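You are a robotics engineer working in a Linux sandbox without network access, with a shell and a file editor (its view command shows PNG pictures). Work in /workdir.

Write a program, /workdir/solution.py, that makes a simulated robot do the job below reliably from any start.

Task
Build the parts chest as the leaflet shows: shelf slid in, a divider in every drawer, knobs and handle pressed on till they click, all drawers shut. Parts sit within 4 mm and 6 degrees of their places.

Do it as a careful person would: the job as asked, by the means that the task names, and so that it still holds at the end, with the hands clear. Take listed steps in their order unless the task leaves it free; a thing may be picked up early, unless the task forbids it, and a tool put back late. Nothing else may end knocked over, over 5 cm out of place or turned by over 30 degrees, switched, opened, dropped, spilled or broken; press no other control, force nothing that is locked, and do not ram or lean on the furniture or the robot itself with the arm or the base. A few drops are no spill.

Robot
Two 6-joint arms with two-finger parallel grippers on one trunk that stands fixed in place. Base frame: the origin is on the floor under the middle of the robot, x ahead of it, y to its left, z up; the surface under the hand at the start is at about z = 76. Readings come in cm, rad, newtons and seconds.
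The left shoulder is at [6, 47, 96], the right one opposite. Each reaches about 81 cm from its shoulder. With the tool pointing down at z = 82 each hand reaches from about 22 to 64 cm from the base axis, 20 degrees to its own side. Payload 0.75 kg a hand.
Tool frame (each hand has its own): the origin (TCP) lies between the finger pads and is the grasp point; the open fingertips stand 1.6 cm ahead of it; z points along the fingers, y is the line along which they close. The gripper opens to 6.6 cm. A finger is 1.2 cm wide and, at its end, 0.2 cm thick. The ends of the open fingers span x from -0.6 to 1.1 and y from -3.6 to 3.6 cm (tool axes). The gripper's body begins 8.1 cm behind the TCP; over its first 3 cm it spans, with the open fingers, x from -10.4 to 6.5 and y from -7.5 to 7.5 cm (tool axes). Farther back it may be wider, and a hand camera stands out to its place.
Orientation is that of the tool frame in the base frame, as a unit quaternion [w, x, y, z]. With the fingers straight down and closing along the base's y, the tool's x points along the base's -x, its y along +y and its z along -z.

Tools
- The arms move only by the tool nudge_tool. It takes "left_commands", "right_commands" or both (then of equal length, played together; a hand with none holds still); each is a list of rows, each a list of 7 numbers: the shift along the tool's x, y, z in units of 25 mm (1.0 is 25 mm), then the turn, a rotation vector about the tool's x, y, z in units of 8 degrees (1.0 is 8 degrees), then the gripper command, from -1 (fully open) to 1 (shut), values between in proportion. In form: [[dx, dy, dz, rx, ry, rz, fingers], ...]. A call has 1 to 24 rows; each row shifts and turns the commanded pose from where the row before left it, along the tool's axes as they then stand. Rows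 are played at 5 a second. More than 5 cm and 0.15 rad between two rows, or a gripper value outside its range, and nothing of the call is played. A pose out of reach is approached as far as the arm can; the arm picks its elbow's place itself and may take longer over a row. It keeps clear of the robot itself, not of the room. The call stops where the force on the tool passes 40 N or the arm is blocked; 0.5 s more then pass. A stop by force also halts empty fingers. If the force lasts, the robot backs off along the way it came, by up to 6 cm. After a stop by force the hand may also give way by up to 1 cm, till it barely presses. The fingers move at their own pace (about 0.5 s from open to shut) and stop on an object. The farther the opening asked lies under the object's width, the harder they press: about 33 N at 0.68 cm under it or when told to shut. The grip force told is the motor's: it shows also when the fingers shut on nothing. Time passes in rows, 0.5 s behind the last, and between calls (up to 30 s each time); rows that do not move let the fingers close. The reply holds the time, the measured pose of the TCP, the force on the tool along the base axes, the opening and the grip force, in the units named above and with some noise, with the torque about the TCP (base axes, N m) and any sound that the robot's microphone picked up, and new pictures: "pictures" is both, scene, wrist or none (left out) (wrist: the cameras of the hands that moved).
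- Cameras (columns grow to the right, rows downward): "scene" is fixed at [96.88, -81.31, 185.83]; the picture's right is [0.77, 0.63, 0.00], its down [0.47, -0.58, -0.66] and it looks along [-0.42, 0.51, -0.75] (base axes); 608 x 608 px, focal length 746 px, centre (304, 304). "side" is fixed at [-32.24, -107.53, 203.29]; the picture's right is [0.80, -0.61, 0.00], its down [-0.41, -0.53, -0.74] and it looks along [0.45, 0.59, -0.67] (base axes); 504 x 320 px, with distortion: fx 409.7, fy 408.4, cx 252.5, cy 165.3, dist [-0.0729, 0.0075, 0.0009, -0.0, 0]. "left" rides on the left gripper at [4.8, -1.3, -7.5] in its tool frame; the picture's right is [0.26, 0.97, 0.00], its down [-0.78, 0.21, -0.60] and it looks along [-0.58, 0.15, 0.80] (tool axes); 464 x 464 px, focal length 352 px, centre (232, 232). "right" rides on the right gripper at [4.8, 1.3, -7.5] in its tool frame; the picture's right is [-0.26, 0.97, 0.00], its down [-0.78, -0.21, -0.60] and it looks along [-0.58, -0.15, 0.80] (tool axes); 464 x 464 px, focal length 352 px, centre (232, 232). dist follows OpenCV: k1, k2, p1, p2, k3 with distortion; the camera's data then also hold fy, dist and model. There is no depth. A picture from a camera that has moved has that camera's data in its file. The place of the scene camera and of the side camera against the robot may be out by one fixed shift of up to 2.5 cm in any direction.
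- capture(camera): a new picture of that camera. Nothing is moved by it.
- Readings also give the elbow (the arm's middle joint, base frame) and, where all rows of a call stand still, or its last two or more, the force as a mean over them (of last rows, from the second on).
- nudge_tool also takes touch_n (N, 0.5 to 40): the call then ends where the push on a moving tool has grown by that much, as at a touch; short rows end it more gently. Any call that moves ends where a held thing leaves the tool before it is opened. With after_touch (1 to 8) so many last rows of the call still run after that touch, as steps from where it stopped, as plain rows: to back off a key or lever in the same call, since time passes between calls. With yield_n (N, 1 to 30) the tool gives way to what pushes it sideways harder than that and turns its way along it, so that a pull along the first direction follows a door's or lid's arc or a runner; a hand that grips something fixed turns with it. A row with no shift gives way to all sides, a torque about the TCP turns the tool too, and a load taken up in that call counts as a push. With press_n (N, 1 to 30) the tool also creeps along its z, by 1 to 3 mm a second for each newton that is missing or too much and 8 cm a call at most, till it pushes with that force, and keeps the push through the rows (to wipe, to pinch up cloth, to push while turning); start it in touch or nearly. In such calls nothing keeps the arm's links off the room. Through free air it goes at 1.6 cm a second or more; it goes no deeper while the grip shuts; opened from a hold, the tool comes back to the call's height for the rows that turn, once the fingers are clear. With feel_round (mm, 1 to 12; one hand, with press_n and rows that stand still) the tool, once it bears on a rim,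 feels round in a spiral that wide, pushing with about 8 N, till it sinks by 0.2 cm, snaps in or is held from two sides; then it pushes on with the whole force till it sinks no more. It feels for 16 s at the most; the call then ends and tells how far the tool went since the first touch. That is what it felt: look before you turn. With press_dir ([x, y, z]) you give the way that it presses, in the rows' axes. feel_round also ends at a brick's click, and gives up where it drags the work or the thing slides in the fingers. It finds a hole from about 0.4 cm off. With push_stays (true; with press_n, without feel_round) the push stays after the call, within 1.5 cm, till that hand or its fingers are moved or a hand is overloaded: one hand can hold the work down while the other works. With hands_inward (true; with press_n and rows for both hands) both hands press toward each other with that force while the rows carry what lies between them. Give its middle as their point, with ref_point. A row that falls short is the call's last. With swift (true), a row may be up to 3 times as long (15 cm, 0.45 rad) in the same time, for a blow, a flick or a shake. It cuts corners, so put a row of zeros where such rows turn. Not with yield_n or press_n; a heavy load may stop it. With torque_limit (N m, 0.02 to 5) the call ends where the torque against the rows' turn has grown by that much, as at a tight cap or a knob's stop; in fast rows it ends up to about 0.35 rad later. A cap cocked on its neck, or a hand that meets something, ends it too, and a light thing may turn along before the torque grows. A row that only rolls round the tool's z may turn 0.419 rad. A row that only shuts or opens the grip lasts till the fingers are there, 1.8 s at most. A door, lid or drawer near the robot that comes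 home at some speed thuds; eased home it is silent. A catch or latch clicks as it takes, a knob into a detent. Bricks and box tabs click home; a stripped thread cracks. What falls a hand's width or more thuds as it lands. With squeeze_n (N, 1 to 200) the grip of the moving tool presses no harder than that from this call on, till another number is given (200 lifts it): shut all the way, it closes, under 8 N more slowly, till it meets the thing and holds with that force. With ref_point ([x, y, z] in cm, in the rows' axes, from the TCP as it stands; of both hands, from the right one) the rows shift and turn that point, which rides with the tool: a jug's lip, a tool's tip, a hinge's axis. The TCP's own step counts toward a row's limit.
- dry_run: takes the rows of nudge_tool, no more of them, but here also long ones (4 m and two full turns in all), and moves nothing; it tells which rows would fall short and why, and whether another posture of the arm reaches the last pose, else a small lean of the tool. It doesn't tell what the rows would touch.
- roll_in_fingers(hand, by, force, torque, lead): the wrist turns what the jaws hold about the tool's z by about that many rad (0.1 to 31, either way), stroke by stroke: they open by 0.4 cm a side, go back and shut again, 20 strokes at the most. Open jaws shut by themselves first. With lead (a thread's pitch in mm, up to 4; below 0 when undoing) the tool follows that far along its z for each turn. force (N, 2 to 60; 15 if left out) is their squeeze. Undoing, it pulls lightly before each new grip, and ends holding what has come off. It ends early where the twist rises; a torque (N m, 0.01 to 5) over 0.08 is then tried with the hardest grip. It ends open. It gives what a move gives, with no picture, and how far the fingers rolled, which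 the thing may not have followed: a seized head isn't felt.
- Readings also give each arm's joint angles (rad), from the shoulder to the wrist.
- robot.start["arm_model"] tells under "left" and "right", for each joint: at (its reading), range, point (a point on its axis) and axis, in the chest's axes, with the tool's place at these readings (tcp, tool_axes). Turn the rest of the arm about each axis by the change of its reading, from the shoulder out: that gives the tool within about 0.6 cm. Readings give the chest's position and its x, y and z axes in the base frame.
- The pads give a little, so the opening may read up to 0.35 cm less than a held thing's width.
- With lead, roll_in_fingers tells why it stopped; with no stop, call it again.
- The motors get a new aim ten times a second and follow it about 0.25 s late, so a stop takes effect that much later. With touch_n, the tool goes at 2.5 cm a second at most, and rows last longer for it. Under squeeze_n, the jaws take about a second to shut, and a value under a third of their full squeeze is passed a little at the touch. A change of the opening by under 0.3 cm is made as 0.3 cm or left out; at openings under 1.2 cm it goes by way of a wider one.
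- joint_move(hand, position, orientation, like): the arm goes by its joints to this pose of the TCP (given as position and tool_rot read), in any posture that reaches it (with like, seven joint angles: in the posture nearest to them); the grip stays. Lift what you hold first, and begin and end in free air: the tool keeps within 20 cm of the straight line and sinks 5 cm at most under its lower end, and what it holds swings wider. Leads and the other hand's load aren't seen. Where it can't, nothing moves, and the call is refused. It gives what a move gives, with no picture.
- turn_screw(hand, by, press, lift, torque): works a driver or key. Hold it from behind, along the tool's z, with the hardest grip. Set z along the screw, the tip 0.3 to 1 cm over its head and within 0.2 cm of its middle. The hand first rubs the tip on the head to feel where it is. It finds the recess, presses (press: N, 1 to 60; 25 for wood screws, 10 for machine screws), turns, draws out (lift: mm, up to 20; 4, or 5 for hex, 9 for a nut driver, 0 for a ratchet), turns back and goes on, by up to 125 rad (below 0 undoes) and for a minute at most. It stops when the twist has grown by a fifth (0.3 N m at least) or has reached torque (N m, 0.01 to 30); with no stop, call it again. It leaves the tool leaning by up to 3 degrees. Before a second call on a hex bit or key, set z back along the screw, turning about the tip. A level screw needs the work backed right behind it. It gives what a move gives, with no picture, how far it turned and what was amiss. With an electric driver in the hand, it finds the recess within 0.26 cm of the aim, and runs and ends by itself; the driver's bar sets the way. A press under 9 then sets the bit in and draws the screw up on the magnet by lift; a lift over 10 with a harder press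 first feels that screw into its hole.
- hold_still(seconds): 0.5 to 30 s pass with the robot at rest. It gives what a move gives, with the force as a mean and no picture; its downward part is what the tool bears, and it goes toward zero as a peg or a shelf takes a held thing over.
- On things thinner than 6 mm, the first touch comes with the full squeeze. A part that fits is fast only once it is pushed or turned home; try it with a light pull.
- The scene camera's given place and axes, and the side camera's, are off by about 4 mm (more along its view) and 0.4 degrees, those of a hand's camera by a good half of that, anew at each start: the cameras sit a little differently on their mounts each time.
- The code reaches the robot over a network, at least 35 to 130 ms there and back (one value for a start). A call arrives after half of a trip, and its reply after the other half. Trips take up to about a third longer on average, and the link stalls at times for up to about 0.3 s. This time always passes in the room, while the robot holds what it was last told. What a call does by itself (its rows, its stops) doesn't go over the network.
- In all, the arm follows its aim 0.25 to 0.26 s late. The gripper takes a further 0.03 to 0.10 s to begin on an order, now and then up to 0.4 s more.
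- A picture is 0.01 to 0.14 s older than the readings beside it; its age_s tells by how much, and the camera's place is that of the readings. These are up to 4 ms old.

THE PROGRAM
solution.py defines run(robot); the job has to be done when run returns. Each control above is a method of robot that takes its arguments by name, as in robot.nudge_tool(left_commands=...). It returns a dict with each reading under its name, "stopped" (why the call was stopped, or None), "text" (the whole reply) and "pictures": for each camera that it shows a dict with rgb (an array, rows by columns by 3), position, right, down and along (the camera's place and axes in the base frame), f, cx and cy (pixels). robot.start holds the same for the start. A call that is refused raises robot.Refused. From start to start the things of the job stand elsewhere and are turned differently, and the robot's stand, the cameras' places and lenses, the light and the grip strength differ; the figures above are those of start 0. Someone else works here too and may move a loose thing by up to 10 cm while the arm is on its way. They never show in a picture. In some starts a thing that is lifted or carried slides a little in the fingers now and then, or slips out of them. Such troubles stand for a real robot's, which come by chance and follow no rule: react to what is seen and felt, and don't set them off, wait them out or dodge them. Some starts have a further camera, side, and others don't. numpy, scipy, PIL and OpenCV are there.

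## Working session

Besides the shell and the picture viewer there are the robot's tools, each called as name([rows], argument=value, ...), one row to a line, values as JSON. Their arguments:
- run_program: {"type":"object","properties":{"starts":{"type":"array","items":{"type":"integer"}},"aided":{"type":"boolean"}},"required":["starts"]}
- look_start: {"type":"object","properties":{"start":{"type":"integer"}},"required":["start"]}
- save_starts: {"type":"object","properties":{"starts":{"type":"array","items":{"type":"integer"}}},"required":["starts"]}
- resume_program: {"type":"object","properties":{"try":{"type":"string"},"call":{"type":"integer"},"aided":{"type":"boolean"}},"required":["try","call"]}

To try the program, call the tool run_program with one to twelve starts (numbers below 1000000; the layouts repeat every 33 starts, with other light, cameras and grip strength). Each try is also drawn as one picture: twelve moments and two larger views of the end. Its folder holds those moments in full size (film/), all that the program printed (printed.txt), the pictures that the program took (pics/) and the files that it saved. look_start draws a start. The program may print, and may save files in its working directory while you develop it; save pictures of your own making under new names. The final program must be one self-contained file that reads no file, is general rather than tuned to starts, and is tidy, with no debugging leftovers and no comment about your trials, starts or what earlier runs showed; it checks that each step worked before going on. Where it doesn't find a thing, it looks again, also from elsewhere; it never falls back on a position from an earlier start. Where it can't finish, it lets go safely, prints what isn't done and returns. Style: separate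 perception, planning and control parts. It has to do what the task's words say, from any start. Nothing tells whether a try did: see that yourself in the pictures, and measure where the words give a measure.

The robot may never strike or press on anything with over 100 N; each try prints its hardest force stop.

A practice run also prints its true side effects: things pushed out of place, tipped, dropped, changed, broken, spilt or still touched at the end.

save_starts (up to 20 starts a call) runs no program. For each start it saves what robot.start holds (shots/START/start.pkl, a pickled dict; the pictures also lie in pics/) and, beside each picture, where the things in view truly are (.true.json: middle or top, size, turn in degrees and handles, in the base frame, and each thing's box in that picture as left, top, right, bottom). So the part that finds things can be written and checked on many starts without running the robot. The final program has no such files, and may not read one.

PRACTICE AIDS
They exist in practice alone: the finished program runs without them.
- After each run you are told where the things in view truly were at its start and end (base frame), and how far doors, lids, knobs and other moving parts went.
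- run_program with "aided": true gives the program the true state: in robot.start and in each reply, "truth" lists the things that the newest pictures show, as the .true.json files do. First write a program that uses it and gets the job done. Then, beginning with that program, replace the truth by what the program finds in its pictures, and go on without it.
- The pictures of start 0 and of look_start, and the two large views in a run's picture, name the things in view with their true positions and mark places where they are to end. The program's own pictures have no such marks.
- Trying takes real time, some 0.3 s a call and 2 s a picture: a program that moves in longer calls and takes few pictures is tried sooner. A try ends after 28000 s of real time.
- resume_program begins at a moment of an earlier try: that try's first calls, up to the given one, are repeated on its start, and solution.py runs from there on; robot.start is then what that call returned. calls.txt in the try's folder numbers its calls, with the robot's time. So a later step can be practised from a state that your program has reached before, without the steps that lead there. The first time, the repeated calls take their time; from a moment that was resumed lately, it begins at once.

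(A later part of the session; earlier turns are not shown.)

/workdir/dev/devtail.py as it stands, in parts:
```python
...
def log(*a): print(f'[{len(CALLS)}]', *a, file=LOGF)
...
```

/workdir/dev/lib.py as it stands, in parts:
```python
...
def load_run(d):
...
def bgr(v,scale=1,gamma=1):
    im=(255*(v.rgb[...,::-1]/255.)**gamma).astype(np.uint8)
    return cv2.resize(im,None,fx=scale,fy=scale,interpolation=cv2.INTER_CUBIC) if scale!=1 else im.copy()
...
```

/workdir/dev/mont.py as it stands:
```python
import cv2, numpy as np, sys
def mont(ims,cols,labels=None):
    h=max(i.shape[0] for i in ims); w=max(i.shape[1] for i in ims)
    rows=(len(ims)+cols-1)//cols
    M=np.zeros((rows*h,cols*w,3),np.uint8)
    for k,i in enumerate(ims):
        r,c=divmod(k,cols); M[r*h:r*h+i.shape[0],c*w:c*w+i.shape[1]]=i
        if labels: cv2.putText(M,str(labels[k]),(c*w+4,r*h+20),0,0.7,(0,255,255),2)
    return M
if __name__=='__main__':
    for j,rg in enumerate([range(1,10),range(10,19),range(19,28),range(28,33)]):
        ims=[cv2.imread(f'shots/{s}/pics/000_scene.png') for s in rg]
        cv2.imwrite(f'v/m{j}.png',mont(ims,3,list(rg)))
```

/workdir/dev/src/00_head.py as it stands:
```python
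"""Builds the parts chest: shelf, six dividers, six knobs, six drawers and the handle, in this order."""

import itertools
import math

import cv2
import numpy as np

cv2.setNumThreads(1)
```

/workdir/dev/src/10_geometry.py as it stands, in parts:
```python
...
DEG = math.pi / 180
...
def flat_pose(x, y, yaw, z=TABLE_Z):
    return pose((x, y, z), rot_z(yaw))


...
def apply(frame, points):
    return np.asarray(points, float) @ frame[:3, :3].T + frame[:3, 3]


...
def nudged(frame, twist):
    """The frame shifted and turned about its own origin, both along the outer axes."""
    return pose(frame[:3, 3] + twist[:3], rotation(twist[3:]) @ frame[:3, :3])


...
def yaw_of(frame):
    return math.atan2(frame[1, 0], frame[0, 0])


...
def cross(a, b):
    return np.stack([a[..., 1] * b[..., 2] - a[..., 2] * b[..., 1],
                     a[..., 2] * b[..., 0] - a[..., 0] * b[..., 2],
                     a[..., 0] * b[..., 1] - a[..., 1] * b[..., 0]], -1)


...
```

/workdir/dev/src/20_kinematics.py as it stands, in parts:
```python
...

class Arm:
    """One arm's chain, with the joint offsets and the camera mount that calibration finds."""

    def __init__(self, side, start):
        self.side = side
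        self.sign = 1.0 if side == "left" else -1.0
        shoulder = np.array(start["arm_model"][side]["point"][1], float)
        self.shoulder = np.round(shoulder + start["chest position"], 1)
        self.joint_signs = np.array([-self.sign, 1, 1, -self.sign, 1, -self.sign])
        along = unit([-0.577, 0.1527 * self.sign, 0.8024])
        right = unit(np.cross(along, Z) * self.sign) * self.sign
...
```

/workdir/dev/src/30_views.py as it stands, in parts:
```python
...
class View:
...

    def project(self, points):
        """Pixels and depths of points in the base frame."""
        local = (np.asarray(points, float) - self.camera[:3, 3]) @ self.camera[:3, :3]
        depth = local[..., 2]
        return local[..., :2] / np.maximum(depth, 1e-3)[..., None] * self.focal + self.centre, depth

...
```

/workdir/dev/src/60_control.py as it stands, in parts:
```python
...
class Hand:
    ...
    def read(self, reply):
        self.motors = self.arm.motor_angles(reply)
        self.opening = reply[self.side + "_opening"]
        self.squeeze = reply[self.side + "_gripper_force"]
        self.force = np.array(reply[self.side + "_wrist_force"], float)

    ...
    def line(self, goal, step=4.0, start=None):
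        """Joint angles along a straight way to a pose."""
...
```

View /workdir/v/a.png

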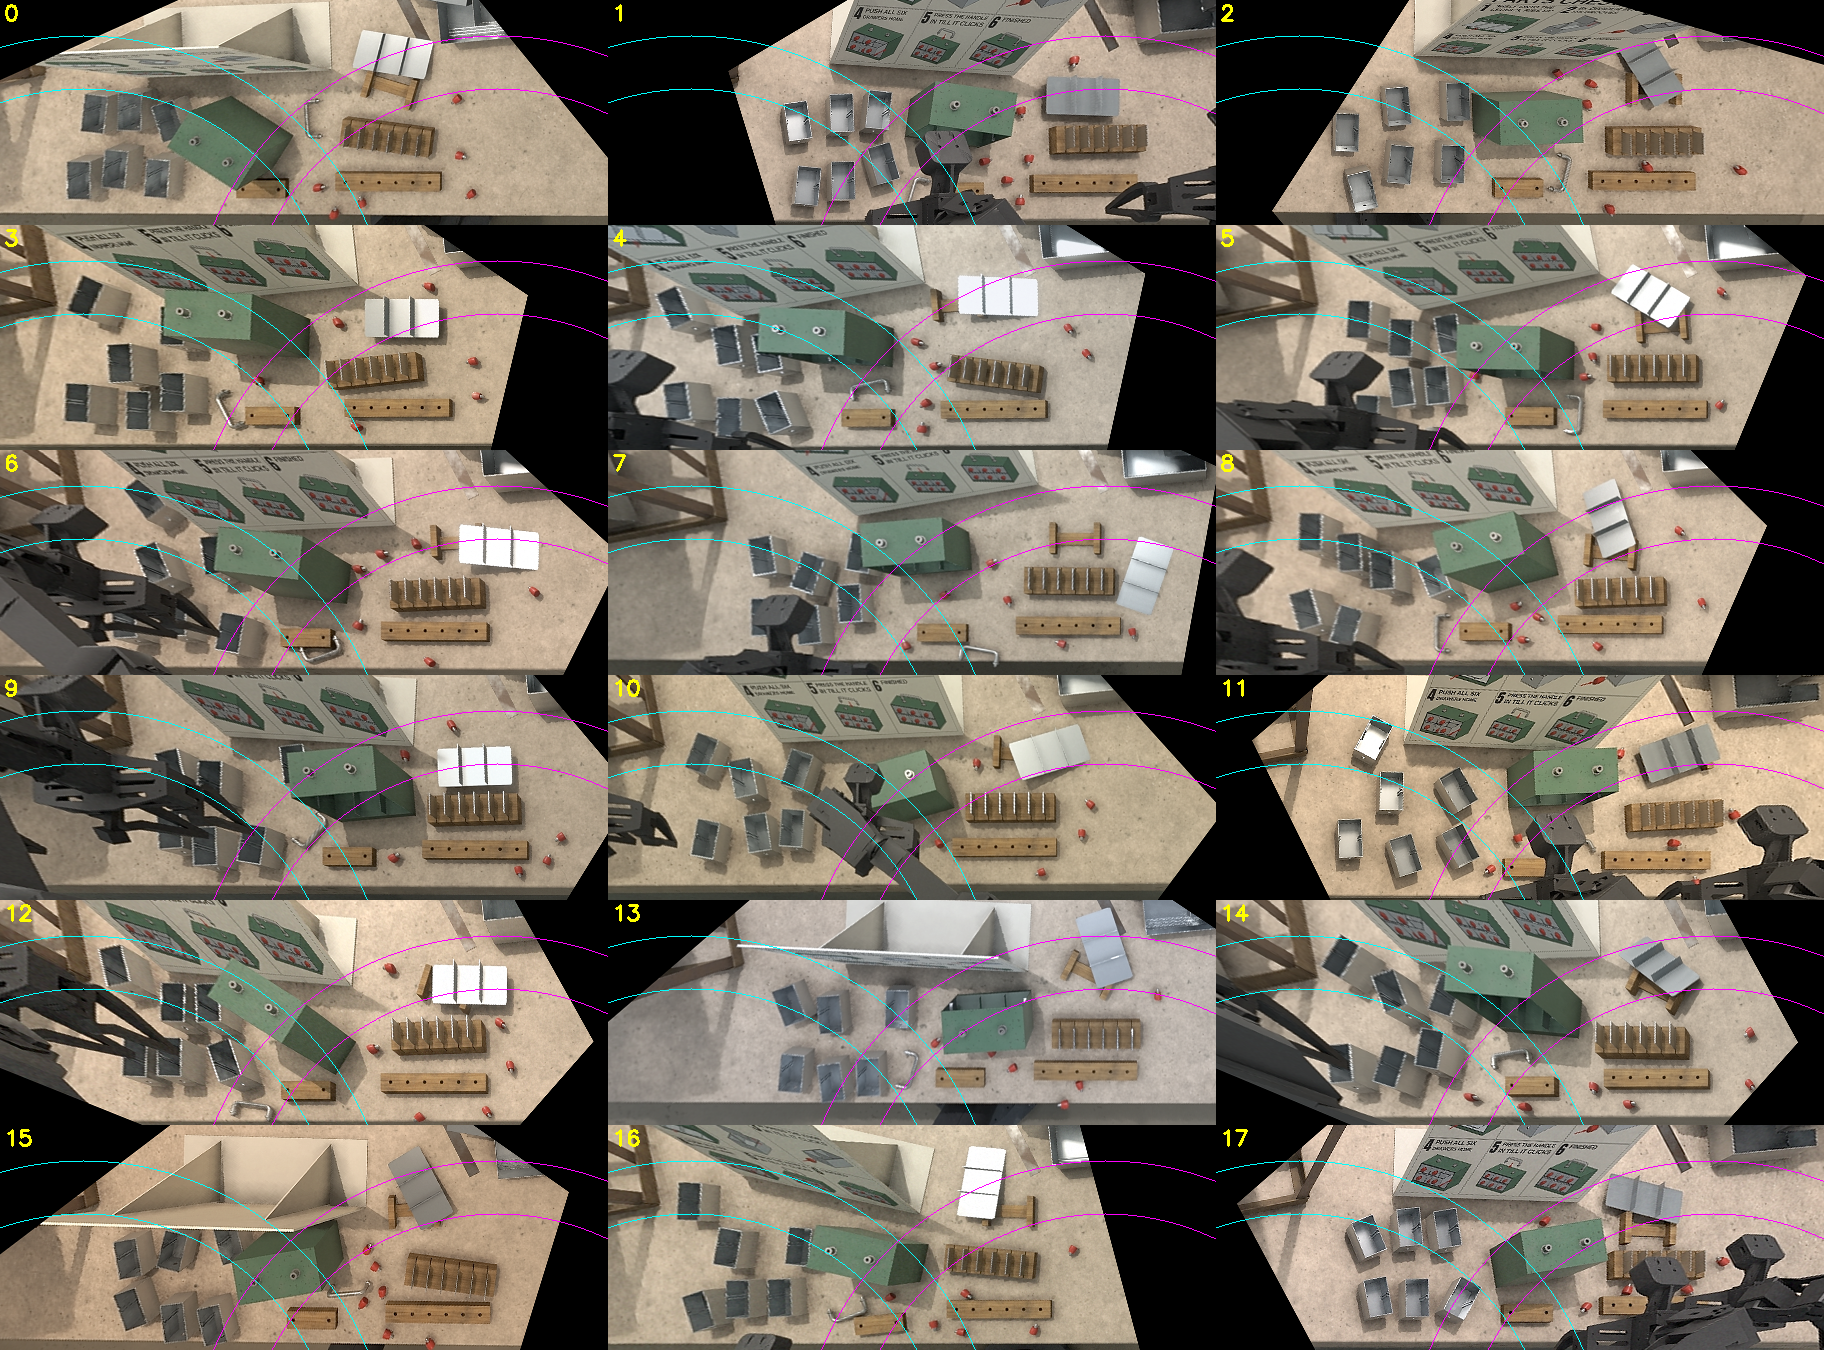

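View /workdir/v/b.png

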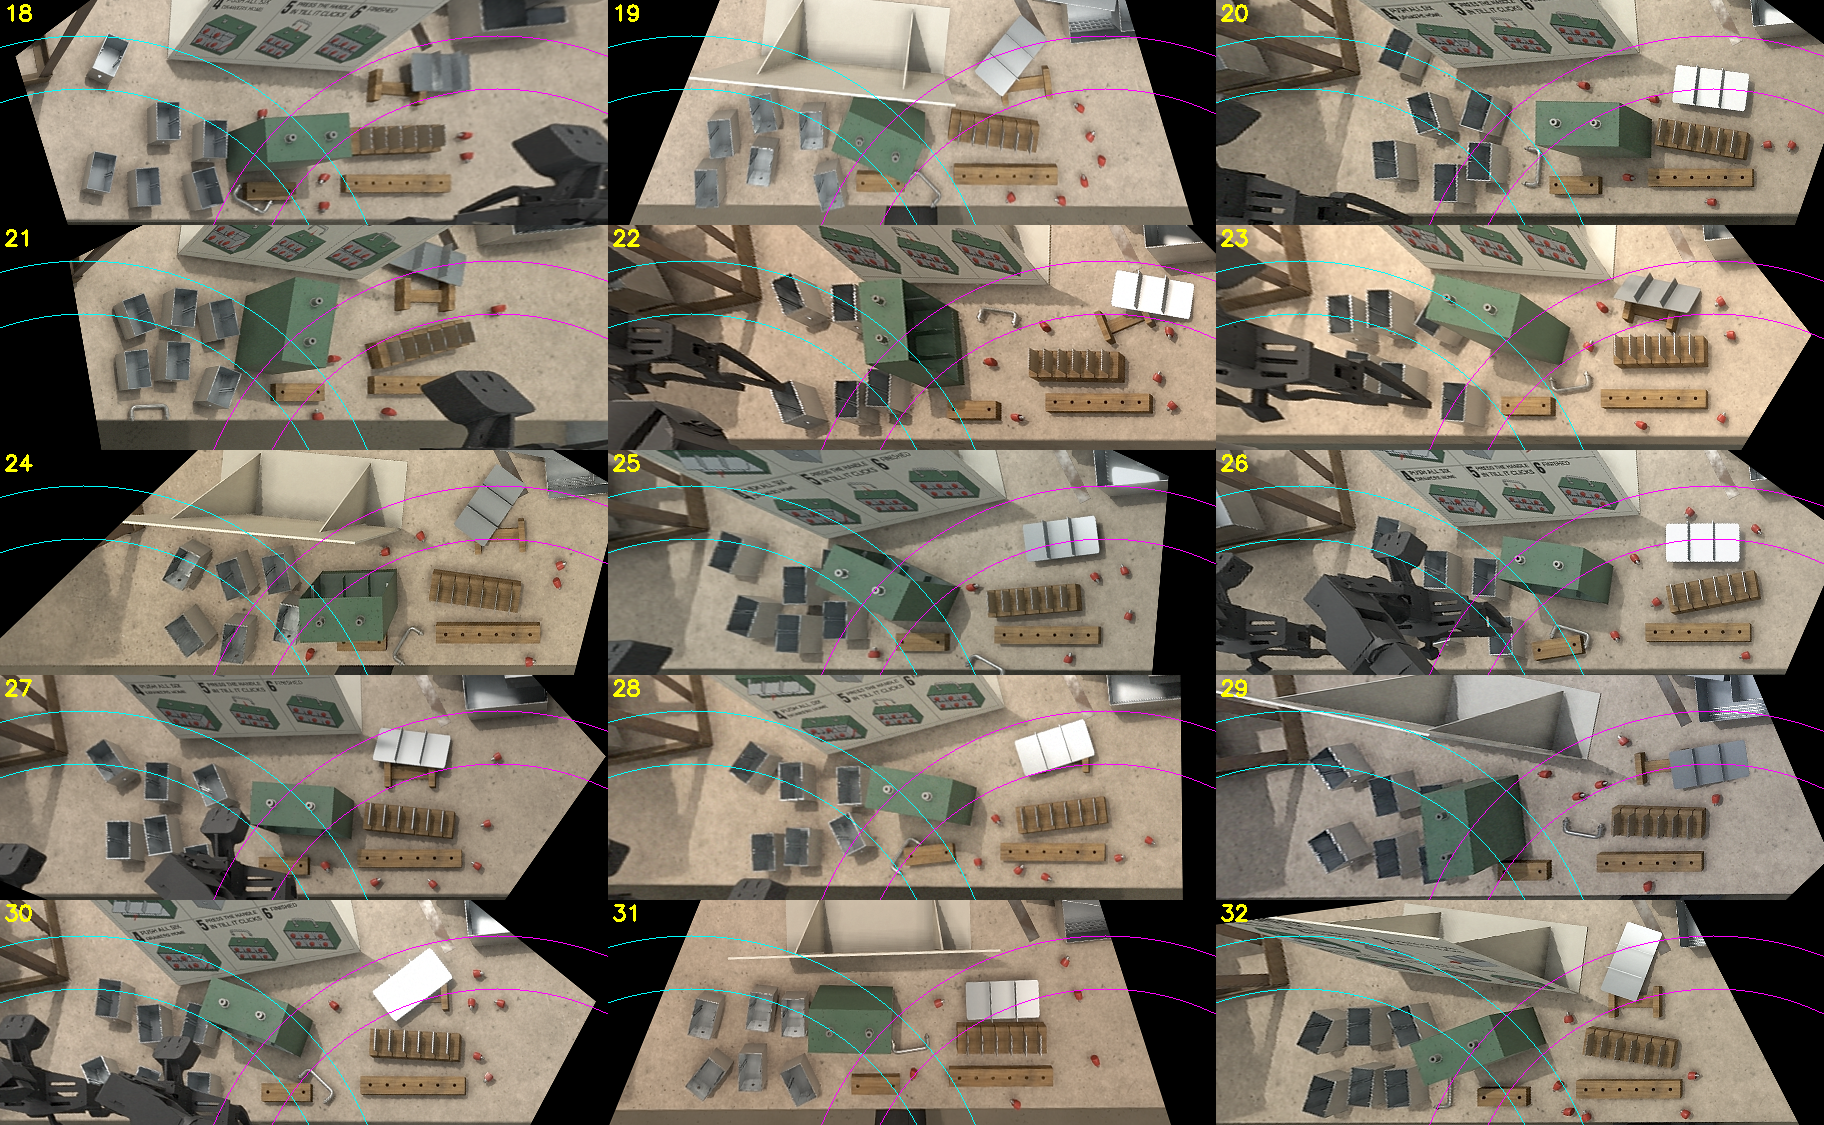

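```bash
cd /workdir/dev
cat > src/25_shapes.py <<'E'
# ---------------------------------------------------------------------------
# The parts' shapes. A part's x runs from its front to its back, its z upward.
# ---------------------------------------------------------------------------


class Shape:
    """Solid boxes, and the edges that show in pictures, cut into short pieces.

    An edge is (start, end, radius); one with a radius is the axis of a rod whose outline shows.
    """

    def __init__(self, name, boxes, edges, piece=1.0, opaque=True):
        self.name, self.opaque = name, opaque
        bounds = np.sort(np.array(boxes, float).reshape(-1, 3, 2), axis=2)
        self.centres, self.halves = bounds.mean(2), np.diff(bounds, axis=2)[..., 0] / 2
        self.low, self.high = bounds[..., 0].min(0), bounds[..., 1].max(0)
        self.middle = (self.low + self.high) / 2
        pieces = []
        for start, end, radius in edges:
            start, end = np.array(start, float), np.array(end, float)
            count = max(1, round(np.linalg.norm(end - start) / piece))
            pieces += [np.r_[start + (end - start) * (index + 0.5) / count, (end - start) / count, side]
                       for index in range(count) for side in {radius, -radius}]
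        pieces = np.array(pieces)
        self.points, self.spans, self.radii = pieces[:, :3], pieces[:, 3:6], pieces[:, 6]


def strokes(*points, radius=0.0):
    return [(start, end, radius) for start, end in zip(points, points[1:])]


def loop(*points):
    return strokes(*points, points[0])


def level_loop(x0, x1, half_width, z):
    return loop((x0, -half_width, z), (x1, -half_width, z), (x1, half_width, z), (x0, half_width, z))


def circle(centre, radius, u, v, count=10):
    reach = radius * (1 + 3.3 / count ** 2)
    return loop(*[centre + reach * (math.cos(angle) * u + math.sin(angle) * v)
                  for angle in np.arange(count) * 2 * math.pi / count])


def both_sides(edges):
    flip = np.array([1, -1, 1])
    return edges + [(start * flip, end * flip, radius) for start, end, radius in edges]


def block_edges(half_depth, half_width, height):
    return (level_loop(-half_depth, half_depth, half_width, height)
            + level_loop(-half_depth, half_depth, half_width, 0)
            + both_sides([((x, half_width, 0), (x, half_width, height), 0.0)
                          for x in (-half_depth, half_depth)]))


def paired(x0, x1, y0, y1, z0, z1):
    return [(x0, x1, y0, y1, z0, z1), (x0, x1, -y0, -y1, z0, z1)]


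def block(name, half_depth, half_width, height):
    return Shape(name, [(-half_depth, half_depth, -half_width, half_width, 0, height)],
                 block_edges(half_depth, half_width, height))


CASE_FRONT, CASE_FLOOR, CASE_LEDGE, CASE_TOP, SOCKET_TOP = -4.45, 1.4, 5.45, 9.8, 10.7
BAY_PITCH, SOCKET_Y = 5.55, 4.0
CASE = Shape(
    "case",
    [(-4.45, 4.45, -8.5, 8.5, 0, CASE_FLOOR), (-4.45, 4.45, -8.5, 8.5, 9.6, CASE_TOP),
     (4.25, 4.45, -8.5, 8.5, 0, CASE_TOP), *paired(-4.45, 4.45, 8.3, 8.5, 0, CASE_TOP),
     *paired(-0.7, 0.7, 3.3, 4.7, CASE_TOP, SOCKET_TOP)],
    block_edges(4.45, 8.5, CASE_TOP) + strokes((-4.45, -8.3, CASE_FLOOR), (-4.45, 8.3, CASE_FLOOR))
    + both_sides(circle((0, SOCKET_Y, SOCKET_TOP), 0.7, X, Y, 8)
                 + circle((0, SOCKET_Y, SOCKET_TOP), 0.33, X, Y, 6)),
    piece=1.4)

SHELF_PLATE, RIB_Y, RIB_TOP = 0.12, 2.78, 1.5
SHELF = Shape(
    "shelf",
    [(-4.2, 4.2, -8.2, 8.2, 0, SHELF_PLATE), *paired(-4.2, 4.2, 2.72, 2.84, 0, RIB_TOP)],
    both_sides(strokes((-4.2, 0, SHELF_PLATE), (-4.2, 7.95, SHELF_PLATE), (-3.6, 8.2, SHELF_PLATE),
                       (3.6, 8.2, SHELF_PLATE), (4.2, 7.95, SHELF_PLATE), (4.2, 0, SHELF_PLATE))
               + strokes((-4.2, 2.72, RIB_TOP), (4.2, 2.72, RIB_TOP))
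               + strokes((-4.2, 2.84, SHELF_PLATE), (-4.2, 2.84, RIB_TOP), (4.2, 2.84, RIB_TOP),
                         (4.2, 2.84, SHELF_PLATE))),
    piece=1.3)

DRAWER_END, DRAWER_SIDE, DRAWER_TOP, DRAWER_WALL = 4.16, 2.52, 3.6, 0.12
GROOVE = np.array([0.3, 0.0, DRAWER_WALL])
HOLE = np.array([-DRAWER_END, 0.0, 1.8])
DRAWER = Shape(
    "drawer",
    [(-4.16, 4.16, -2.52, 2.52, 0, 0.12), (-4.16, -4.04, -2.6, 2.6, 0, 3.6), (4.04, 4.16, -2.52, 2.52, 0, 3.6),
     *paired(-4.16, 4.16, 2.4, 2.52, 0, 3.6)],
    block_edges(DRAWER_END, DRAWER_SIDE, DRAWER_TOP) + level_loop(-4.04, 4.04, 2.4, DRAWER_TOP)
    + circle(HOLE, 0.38, Y, Z, 8))

DIVIDER_TOP = 3.2
DIVIDER = Shape(
    "divider",
    [(-0.08, 0.08, -2.35, 2.35, 0, DIVIDER_TOP)],
    [edge for x in (-0.08, 0.08) for edge in loop((x, -2.35, 0), (x, 2.35, 0), (x, 2.35, 3.2), (x, -2.35, 3.2))],
    piece=0.8)

KNOB_RADIUS, KNOB_LENGTH, PIN_LENGTH = 0.86, 1.6, 0.8
KNOB = Shape(
    "knob",
    [(-KNOB_LENGTH, 0, -0.8, 0.8, -0.8, 0.8), (0, PIN_LENGTH, -0.3, 0.3, -0.3, 0.3)],
    strokes((-1.45, 0, 0), (-0.6, 0, 0), radius=KNOB_RADIUS) + strokes((-0.3, 0, 0), (0, 0, 0), radius=0.72)
    + strokes((0.05, 0, 0), (0.65, 0, 0), radius=0.34),
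    piece=0.3, opaque=False)

WIRE_RADIUS, COLLAR_RADIUS, BAR_Z, HANDLE_PIN = 0.46, 0.61, 2.55, 0.7
HANDLE = Shape(
    "handle",
    [(-0.46, 0.46, -4.3, 4.3, 2.1, 3.0), *paired(-0.5, 0.5, 3.5, 4.5, 0, 2.6),
     *paired(-0.28, 0.28, 3.72, 4.28, -HANDLE_PIN, 0)],
    both_sides(strokes((0, 0, BAR_Z), (0, 2.8, BAR_Z), (0, 3.4, 2.39), (0, 3.84, 1.95), (0, 4, 1.35), (0, 4, 0.4),
                       radius=WIRE_RADIUS)
               + strokes((0, 4, 0.3), (0, 4, 0), radius=COLLAR_RADIUS)
               + strokes((0, 4, -0.05), (0, 4, -0.5), radius=0.28)),
    piece=0.7, opaque=False)
E
cat > src/40_edges.py <<'E'
# ---------------------------------------------------------------------------
# Perception: fitting a shape's edges to pictures
# ---------------------------------------------------------------------------

PROFILE = np.arange(-40, 41)
RANDOM = np.random.default_rng(0)


class Solids:
    """The boxes of several placed shapes, for rays and distances."""

    def __init__(self, placed):
        placed = list(placed)
        self.centres = np.reshape([point for shape, frame in placed for point in apply(frame, shape.centres)], (-1, 3))
        self.halves = np.reshape([half for shape, _ in placed for half in shape.halves], (-1, 3))
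        self.axes = np.reshape([frame[:3, :3] for shape, frame in placed for _ in shape.halves], (-1, 3, 3))

    def local(self, points, chosen=slice(None)):
        return (points[None] - self.centres[chosen, None]) @ self.axes[chosen]

    def hide(self, eye, points, slack=0.04):
        """Which points lie behind a box as seen from the eye."""
        start = self.local(eye[None])
        ways = self.local(points) - start + 1e-9
        halves = np.maximum(self.halves - slack, 0.02)[:, None]
        first, second = (-halves - start) / ways, (halves - start) / ways
        enter, leave = np.minimum(first, second).max(2), np.maximum(first, second).min(2)
        return np.any((enter < leave) & (enter < 0.995) & (leave > 0), axis=0)


def seen_pieces(shape, frame, view, solids):
    """Places and spans of the pieces of a shape's edges that a picture can show."""
    eye = view.camera[:3, 3]
    points, spans = apply(frame, shape.points), shape.spans @ frame[:3, :3].T
    across = cross(spans, points - eye)
    points = points + across * (shape.radii / (np.linalg.norm(across, axis=1) + 1e-9))[:, None]
    seen = view.shows(points)
    seen[seen] = ~solids.hide(eye, points[seen])
    return points[seen], spans[seen]


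def edge_profiles(shape, frame, views, others, ways):
    """For each piece of edge: how edge-like the picture is across it, and how the ways of moving shift it.

    Shifts are in steps of the profile, which are a pixel or less apart for small ways.
    """
    solids = Solids(list(others) + [(shape, frame)] * shape.opaque)
    strengths, slopes, steps = [np.zeros((0, len(PROFILE)))], [np.zeros((0, len(ways)))], [np.zeros(0)]
    for view in views:
        points, spans = seen_pieces(shape, frame, view, solids)
        pixels = view.project(points)[0]
        along = view.project(points + spans / 2)[0] - view.project(points - spans / 2)[0]
        lengths = np.linalg.norm(along, axis=1)
        long = lengths > 2.0
        if not long.any():
            continue
        points, pixels, along = points[long], pixels[long], along[long]
        normals = along[:, ::-1] * (1, -1) / lengths[long, None]
        moves = ways[:, None, :3] + cross(ways[:, None, 3:], (points - frame[:3, 3])[None])
        slope = 100 * np.sum((view.project(points + moves / 100)[0] - pixels) * normals, axis=2).T
        step = np.maximum(0.4, np.linalg.norm(slope, axis=1) * 2.5 / PROFILE[-1])
        samples = (pixels[:, None, None] + (normals * step[:, None])[:, None, None] * PROFILE[:, None]
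                   + along[:, None, None] * np.linspace(-0.4, 0.4, 5)[:, None, None]).astype(np.float32)
        samples = samples.reshape(-1, len(PROFILE), 2)
        tones = cv2.remap(view.tones, samples, None, cv2.INTER_LINEAR, borderMode=cv2.BORDER_REPLICATE)
        change = np.gradient(tones.reshape(len(points), 5, -1, 3).mean(1), axis=1)
        contrast = np.linalg.norm(change, axis=2) / np.minimum(step, 1.0)[:, None]
        clear = cv2.remap(view.clear, samples, None, cv2.INTER_NEAREST).reshape(len(points), 5, -1).min(1)
        strengths.append(np.where(clear > 0, contrast / (contrast + 0.06), 0.3))
        slopes.append(slope / step[:, None])
        steps.append(step)
    return np.vstack(strengths).astype(np.float32), np.vstack(slopes), np.concatenate(steps)


def sample_profiles(strengths, shifts):
    """Each profile's strength at a number of shifts."""
    rows = np.broadcast_to(np.arange(len(strengths), dtype=np.float32)[:, None], shifts.shape)
    return cv2.remap(strengths, (shifts + PROFILE[-1]).astype(np.float32), np.ascontiguousarray(rows),
                     cv2.INTER_LINEAR, borderMode=cv2.BORDER_REPLICATE)


def best_move(strengths, slopes, count):
    """The mix of the ways of moving that lays the pieces on the strongest edges, by an annealed search."""
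    size = slopes.shape[1]
    curvature = slopes.T @ slopes / len(slopes)
    guesses = np.vstack([np.zeros(size), RANDOM.normal(size=(3 * count, size))])
    for blur in (4.0, 2.8, 2.0, 1.4, 1.0, 0.7, 0.4, 0.2, 0.1):
        smooth = cv2.GaussianBlur(strengths, (0, 1), max(blur / 2, 0.5))
        scores = sample_profiles(smooth, slopes @ guesses.T).sum(0) - 0.15 * np.sum(guesses ** 2, axis=1)
        best = guesses[np.argsort(-scores)[:count // 16]]
        stride = np.linalg.cholesky(np.linalg.inv(curvature * size / blur ** 2 + np.eye(size) * 16 / blur))
        guesses = np.vstack([best, np.repeat(best, 15, axis=0) + RANDOM.normal(size=(15 * len(best), size)) @ stride.T])
    return best.mean(0)


def fit_edges(shape, frame, views, ways, others=(), rounds=(1.0, 0.25), count=320):
    """Lays a shape onto its edges in the pictures.

    ways are the twists, one standard deviation long, by which it may be off. Returns the pose,
    the share of the visible pieces that found an edge, and the number of those pieces.
    """
    ways = np.array(ways, float)
    for scale in rounds:
        strengths, slopes, _ = edge_profiles(shape, frame, views, others, ways * scale)
        if len(slopes) < 6:
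            return frame, 0.0, 0
        frame = nudged(frame, best_move(strengths, slopes, count) @ ways * scale)
    return (frame, *edge_support(shape, frame, views, others))


def edge_support(shape, frame, views, others=()):
    strengths = edge_profiles(shape, frame, views, others, np.zeros((1, 6)))[0]
    if not len(strengths):
        return 0.0, 0
    here = strengths[:, PROFILE[-1] - 2:PROFILE[-1] + 3].max(1)
    return float(np.mean(np.clip((here - np.median(strengths, axis=1)) / 0.25, 0, 1))), len(here)


def level_ways(shift, turn):
    return [np.r_[X * shift, 0, 0, 0], np.r_[Y * shift, 0, 0, 0], np.r_[0, 0, 0, Z * turn]]


def tilting_ways(lift, tilt):
    return [np.r_[Z * lift, 0, 0, 0], np.r_[0, 0, 0, X * tilt], np.r_[0, 0, 0, Y * tilt]]
E
python3 - <<'E'
import re
p='/workdir/dev/src/30_views.py'
s=open(p).read()
s=s.replace('''    def project(self, points):''','''    @functools.cached_property
    def tones(self):
        """Lightness and two hues on a log scale, in which a change counts alike in light and shade."""
        logs = np.log(cv2.GaussianBlur(self.rgb.astype(np.float32), (0, 0), 0.7) + 20)
        return cv2.transform(logs, np.array([[1 / 3, 1 / 3, 1 / 3], [1.5, 0, -1.5], [-1, 2, -1]]))

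    @functools.cached_property
    def clear(self):
        """The pixels that the hand's own fingers leave free."""
        mask = np.ones(self.rgb.shape[:2], np.uint8)
        for side, index in itertools.product((1, -1), range(len(FINGER) - 1) if self.arm else ()):
            corners = np.vstack([finger_corners(FINGER[index + k], self.opening, side) for k in (0, 1)])
            pixels, depths = self.project(apply(self.tool, corners))
            hull = cv2.convexHull(np.clip(pixels[depths > 0.2], -9000, 9000).astype(np.int32))
            cv2.fillConvexPoly(mask, hull, 0)
        return cv2.erode(mask, np.ones((9, 9), np.uint8), borderValue=0)

    def shows(self, points):
        pixels, depths = self.project(points)
        cells = np.clip(pixels, 0, np.array(self.clear.shape[::-1]) - 1).astype(int)
        return (depths > 1) & (self.clear[cells[..., 1], cells[..., 0]] > 0)

    def project(self, points):''')
open(p,'w').write(s)
p='/workdir/dev/src/00_head.py'
s=open(p).read().replace('import itertools','import functools\nimport itertools'); open(p,'w').write(s)
p='/workdir/dev/src/20_kinematics.py'
s=open(p).read().replace('''

class Arm:''','''
# Sections of a finger from its tip back: z, least and most x, inner and outer y beyond half the opening
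FINGER = np.array([(1.6, -0.1, 0.88, 0.0, 0.12), (-3.3, -1.85, 1.9, 0.5, 2.3), (-4.0, -2.15, 2.6, 0.55, 2.6),
                   (-4.7, -2.5, 2.9, 0.6, 2.8), (-5.7, -2.9, 2.8, 0.6, 2.8), (-7.7, -2.2, 2.2, 0.6, 2.8)])


def finger_corners(section, opening, side):
    z, low, high, inner, outer = section
    return np.array([(x, side * (opening / 2 + y), z) for x in (low, high) for y in (inner, outer)])


class Arm:'''); open(p,'w').write(s)
E
cat >> lib.py <<'E'
def draw(v,placed,scale=2,gamma=.8,im=None,mask=False,others=()):
    im=bgr(v,scale,gamma) if im is None else im
    if mask:
        for c in cv2.findContours(cv2.resize(v.clear,None,fx=scale,fy=scale,interpolation=0),cv2.RETR_LIST,cv2.CHAIN_APPROX_SIMPLE)[0]: cv2.polylines(im,[c],True,(255,0,255),1)
    for sh,F in placed:
        P,S=seen_pieces(sh,F,v,Solids([(sh,F)]*sh.opaque+list(others)))
        for a,b in zip(v.project(P-S*.3)[0],v.project(P+S*.3)[0]):
            cv2.line(im,tuple(((a+.5)*scale*16-8).astype(int).tolist()),tuple(((b+.5)*scale*16-8).astype(int).tolist()),(0,255,255),1,cv2.LINE_AA,4)
    return im
def desc(F): return np.r_[F[:3,3],yaw_of(F)/DEG,np.degrees(np.arccos(np.clip(F[2,2],-1,1)))]
E
cat > t.py <<'E'
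from lib import *
D,arms,V=load_run('/workdir/runs/006_start31')
ims=[]
rng=np.random.default_rng(1)
for sh,tag,F0,idx in ((DRAWER,'drawer',flat_pose(45.58,32.2,0),range(8)),(CASE,'case',flat_pose(58.37,9.3,-.02),range(10)),(SHELF,'shelf',flat_pose(60.05,-24,.03,77.6),range(4))):
    for i in idx:
        t=time.time(); F,s,n=fit_edges(sh,nudged(F0,np.r_[rng.normal(size=2)*.4,0,0,0,rng.normal()*.05]),[V[tag][i]],level_ways(.5,.07)); print(tag,i,desc(F),round(s,2),n,round(time.time()-t,2))
    F,s,n=fit_edges(sh,F0,V[tag],level_ways(.3,.05)+tilting_ways(.2,.02)); print('all',desc(F),s,n)
    ims+=[flip(draw(V[tag][i],[(sh,F)],2,mask=True)) for i in {'drawer':(1,5),'case':(1,9),'shelf':(3,)}[tag]]
D,arms,V=load_run('/workdir/runs/007_start31')
ims.append(flip(draw(V['a'][3],[],2,mask=True)))
cv2.imwrite('../v/a.png',mont(ims,3))
E
python3 t.py
```

```text
drawer 0 [45.53 32.24 76.   -0.96  0.  ] 0.98 44 0.02
drawer 1 [45.5  32.21 76.   -0.64  0.  ] 0.95 40 0.01
drawer 2 [45.49 32.23 76.   -0.7   0.  ] 0.99 53 0.01
drawer 3 [45.55 32.21 76.   -0.71  0.  ] 0.93 58 0.01
drawer 4 [45.59 32.23 76.   -0.63  0.  ] 0.95 73 0.01
drawer 5 [45.76 32.27 76.   -0.73  0.  ] 0.97 73 0.01
drawer 6 [45.76 32.15 76.   -0.84  0.  ] 0.97 71 0.01
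drawer 7 [45.46 32.25 76.   -0.91  0.  ] 0.94 79 0.01
all [45.48 32.21 76.05 -0.75  0.68] 0.957072913646698 488
case 0 [58.34  9.3  76.   -1.68  0.  ] 0.97 82 0.01
case 1 [58.42  9.32 76.   -1.75  0.  ] 0.96 79 0.01
case 2 [58.66  9.43 76.   -0.53  0.  ] 0.67 42 0.01
case 3 [58.42  9.36 76.   -1.4   0.  ] 0.98 50 0.01
case 4 [58.39  8.84 76.   -1.55  0.  ] 0.78 55 0.01
case 5 [58.33  9.29 76.   -1.57  0.  ] 0.97 90 0.01
case 6 [58.28  9.27 76.   -2.01  0.  ] 0.93 46 0.01
case 7 [58.3   9.24 76.   -2.07  0.  ] 0.9 29 0.01
case 8 [58.25  9.21 76.   -1.7   0.  ] 0.96 36 0.01
case 9 [58.2   9.29 76.   -1.87  0.  ] 0.95 70 0.01
all [58.31  9.25 76.07 -1.64  0.31] 0.939025342464447 574
shelf 0 [ 60.15 -24.05  77.6    0.89   0.  ] 0.93 52 0.01
shelf 1 [ 59.94 -24.24  77.6    1.18   0.  ] 1.0 30 0.01
shelf 2 [ 60.14 -24.02  77.6    1.26   0.  ] 0.69 32 0.01
shelf 3 [ 59.87 -23.98  77.6    1.37   0.  ] 0.94 48 0.01
all [ 59.9  -24.04  77.68   0.97   1.05] 0.7411699295043945 160
```

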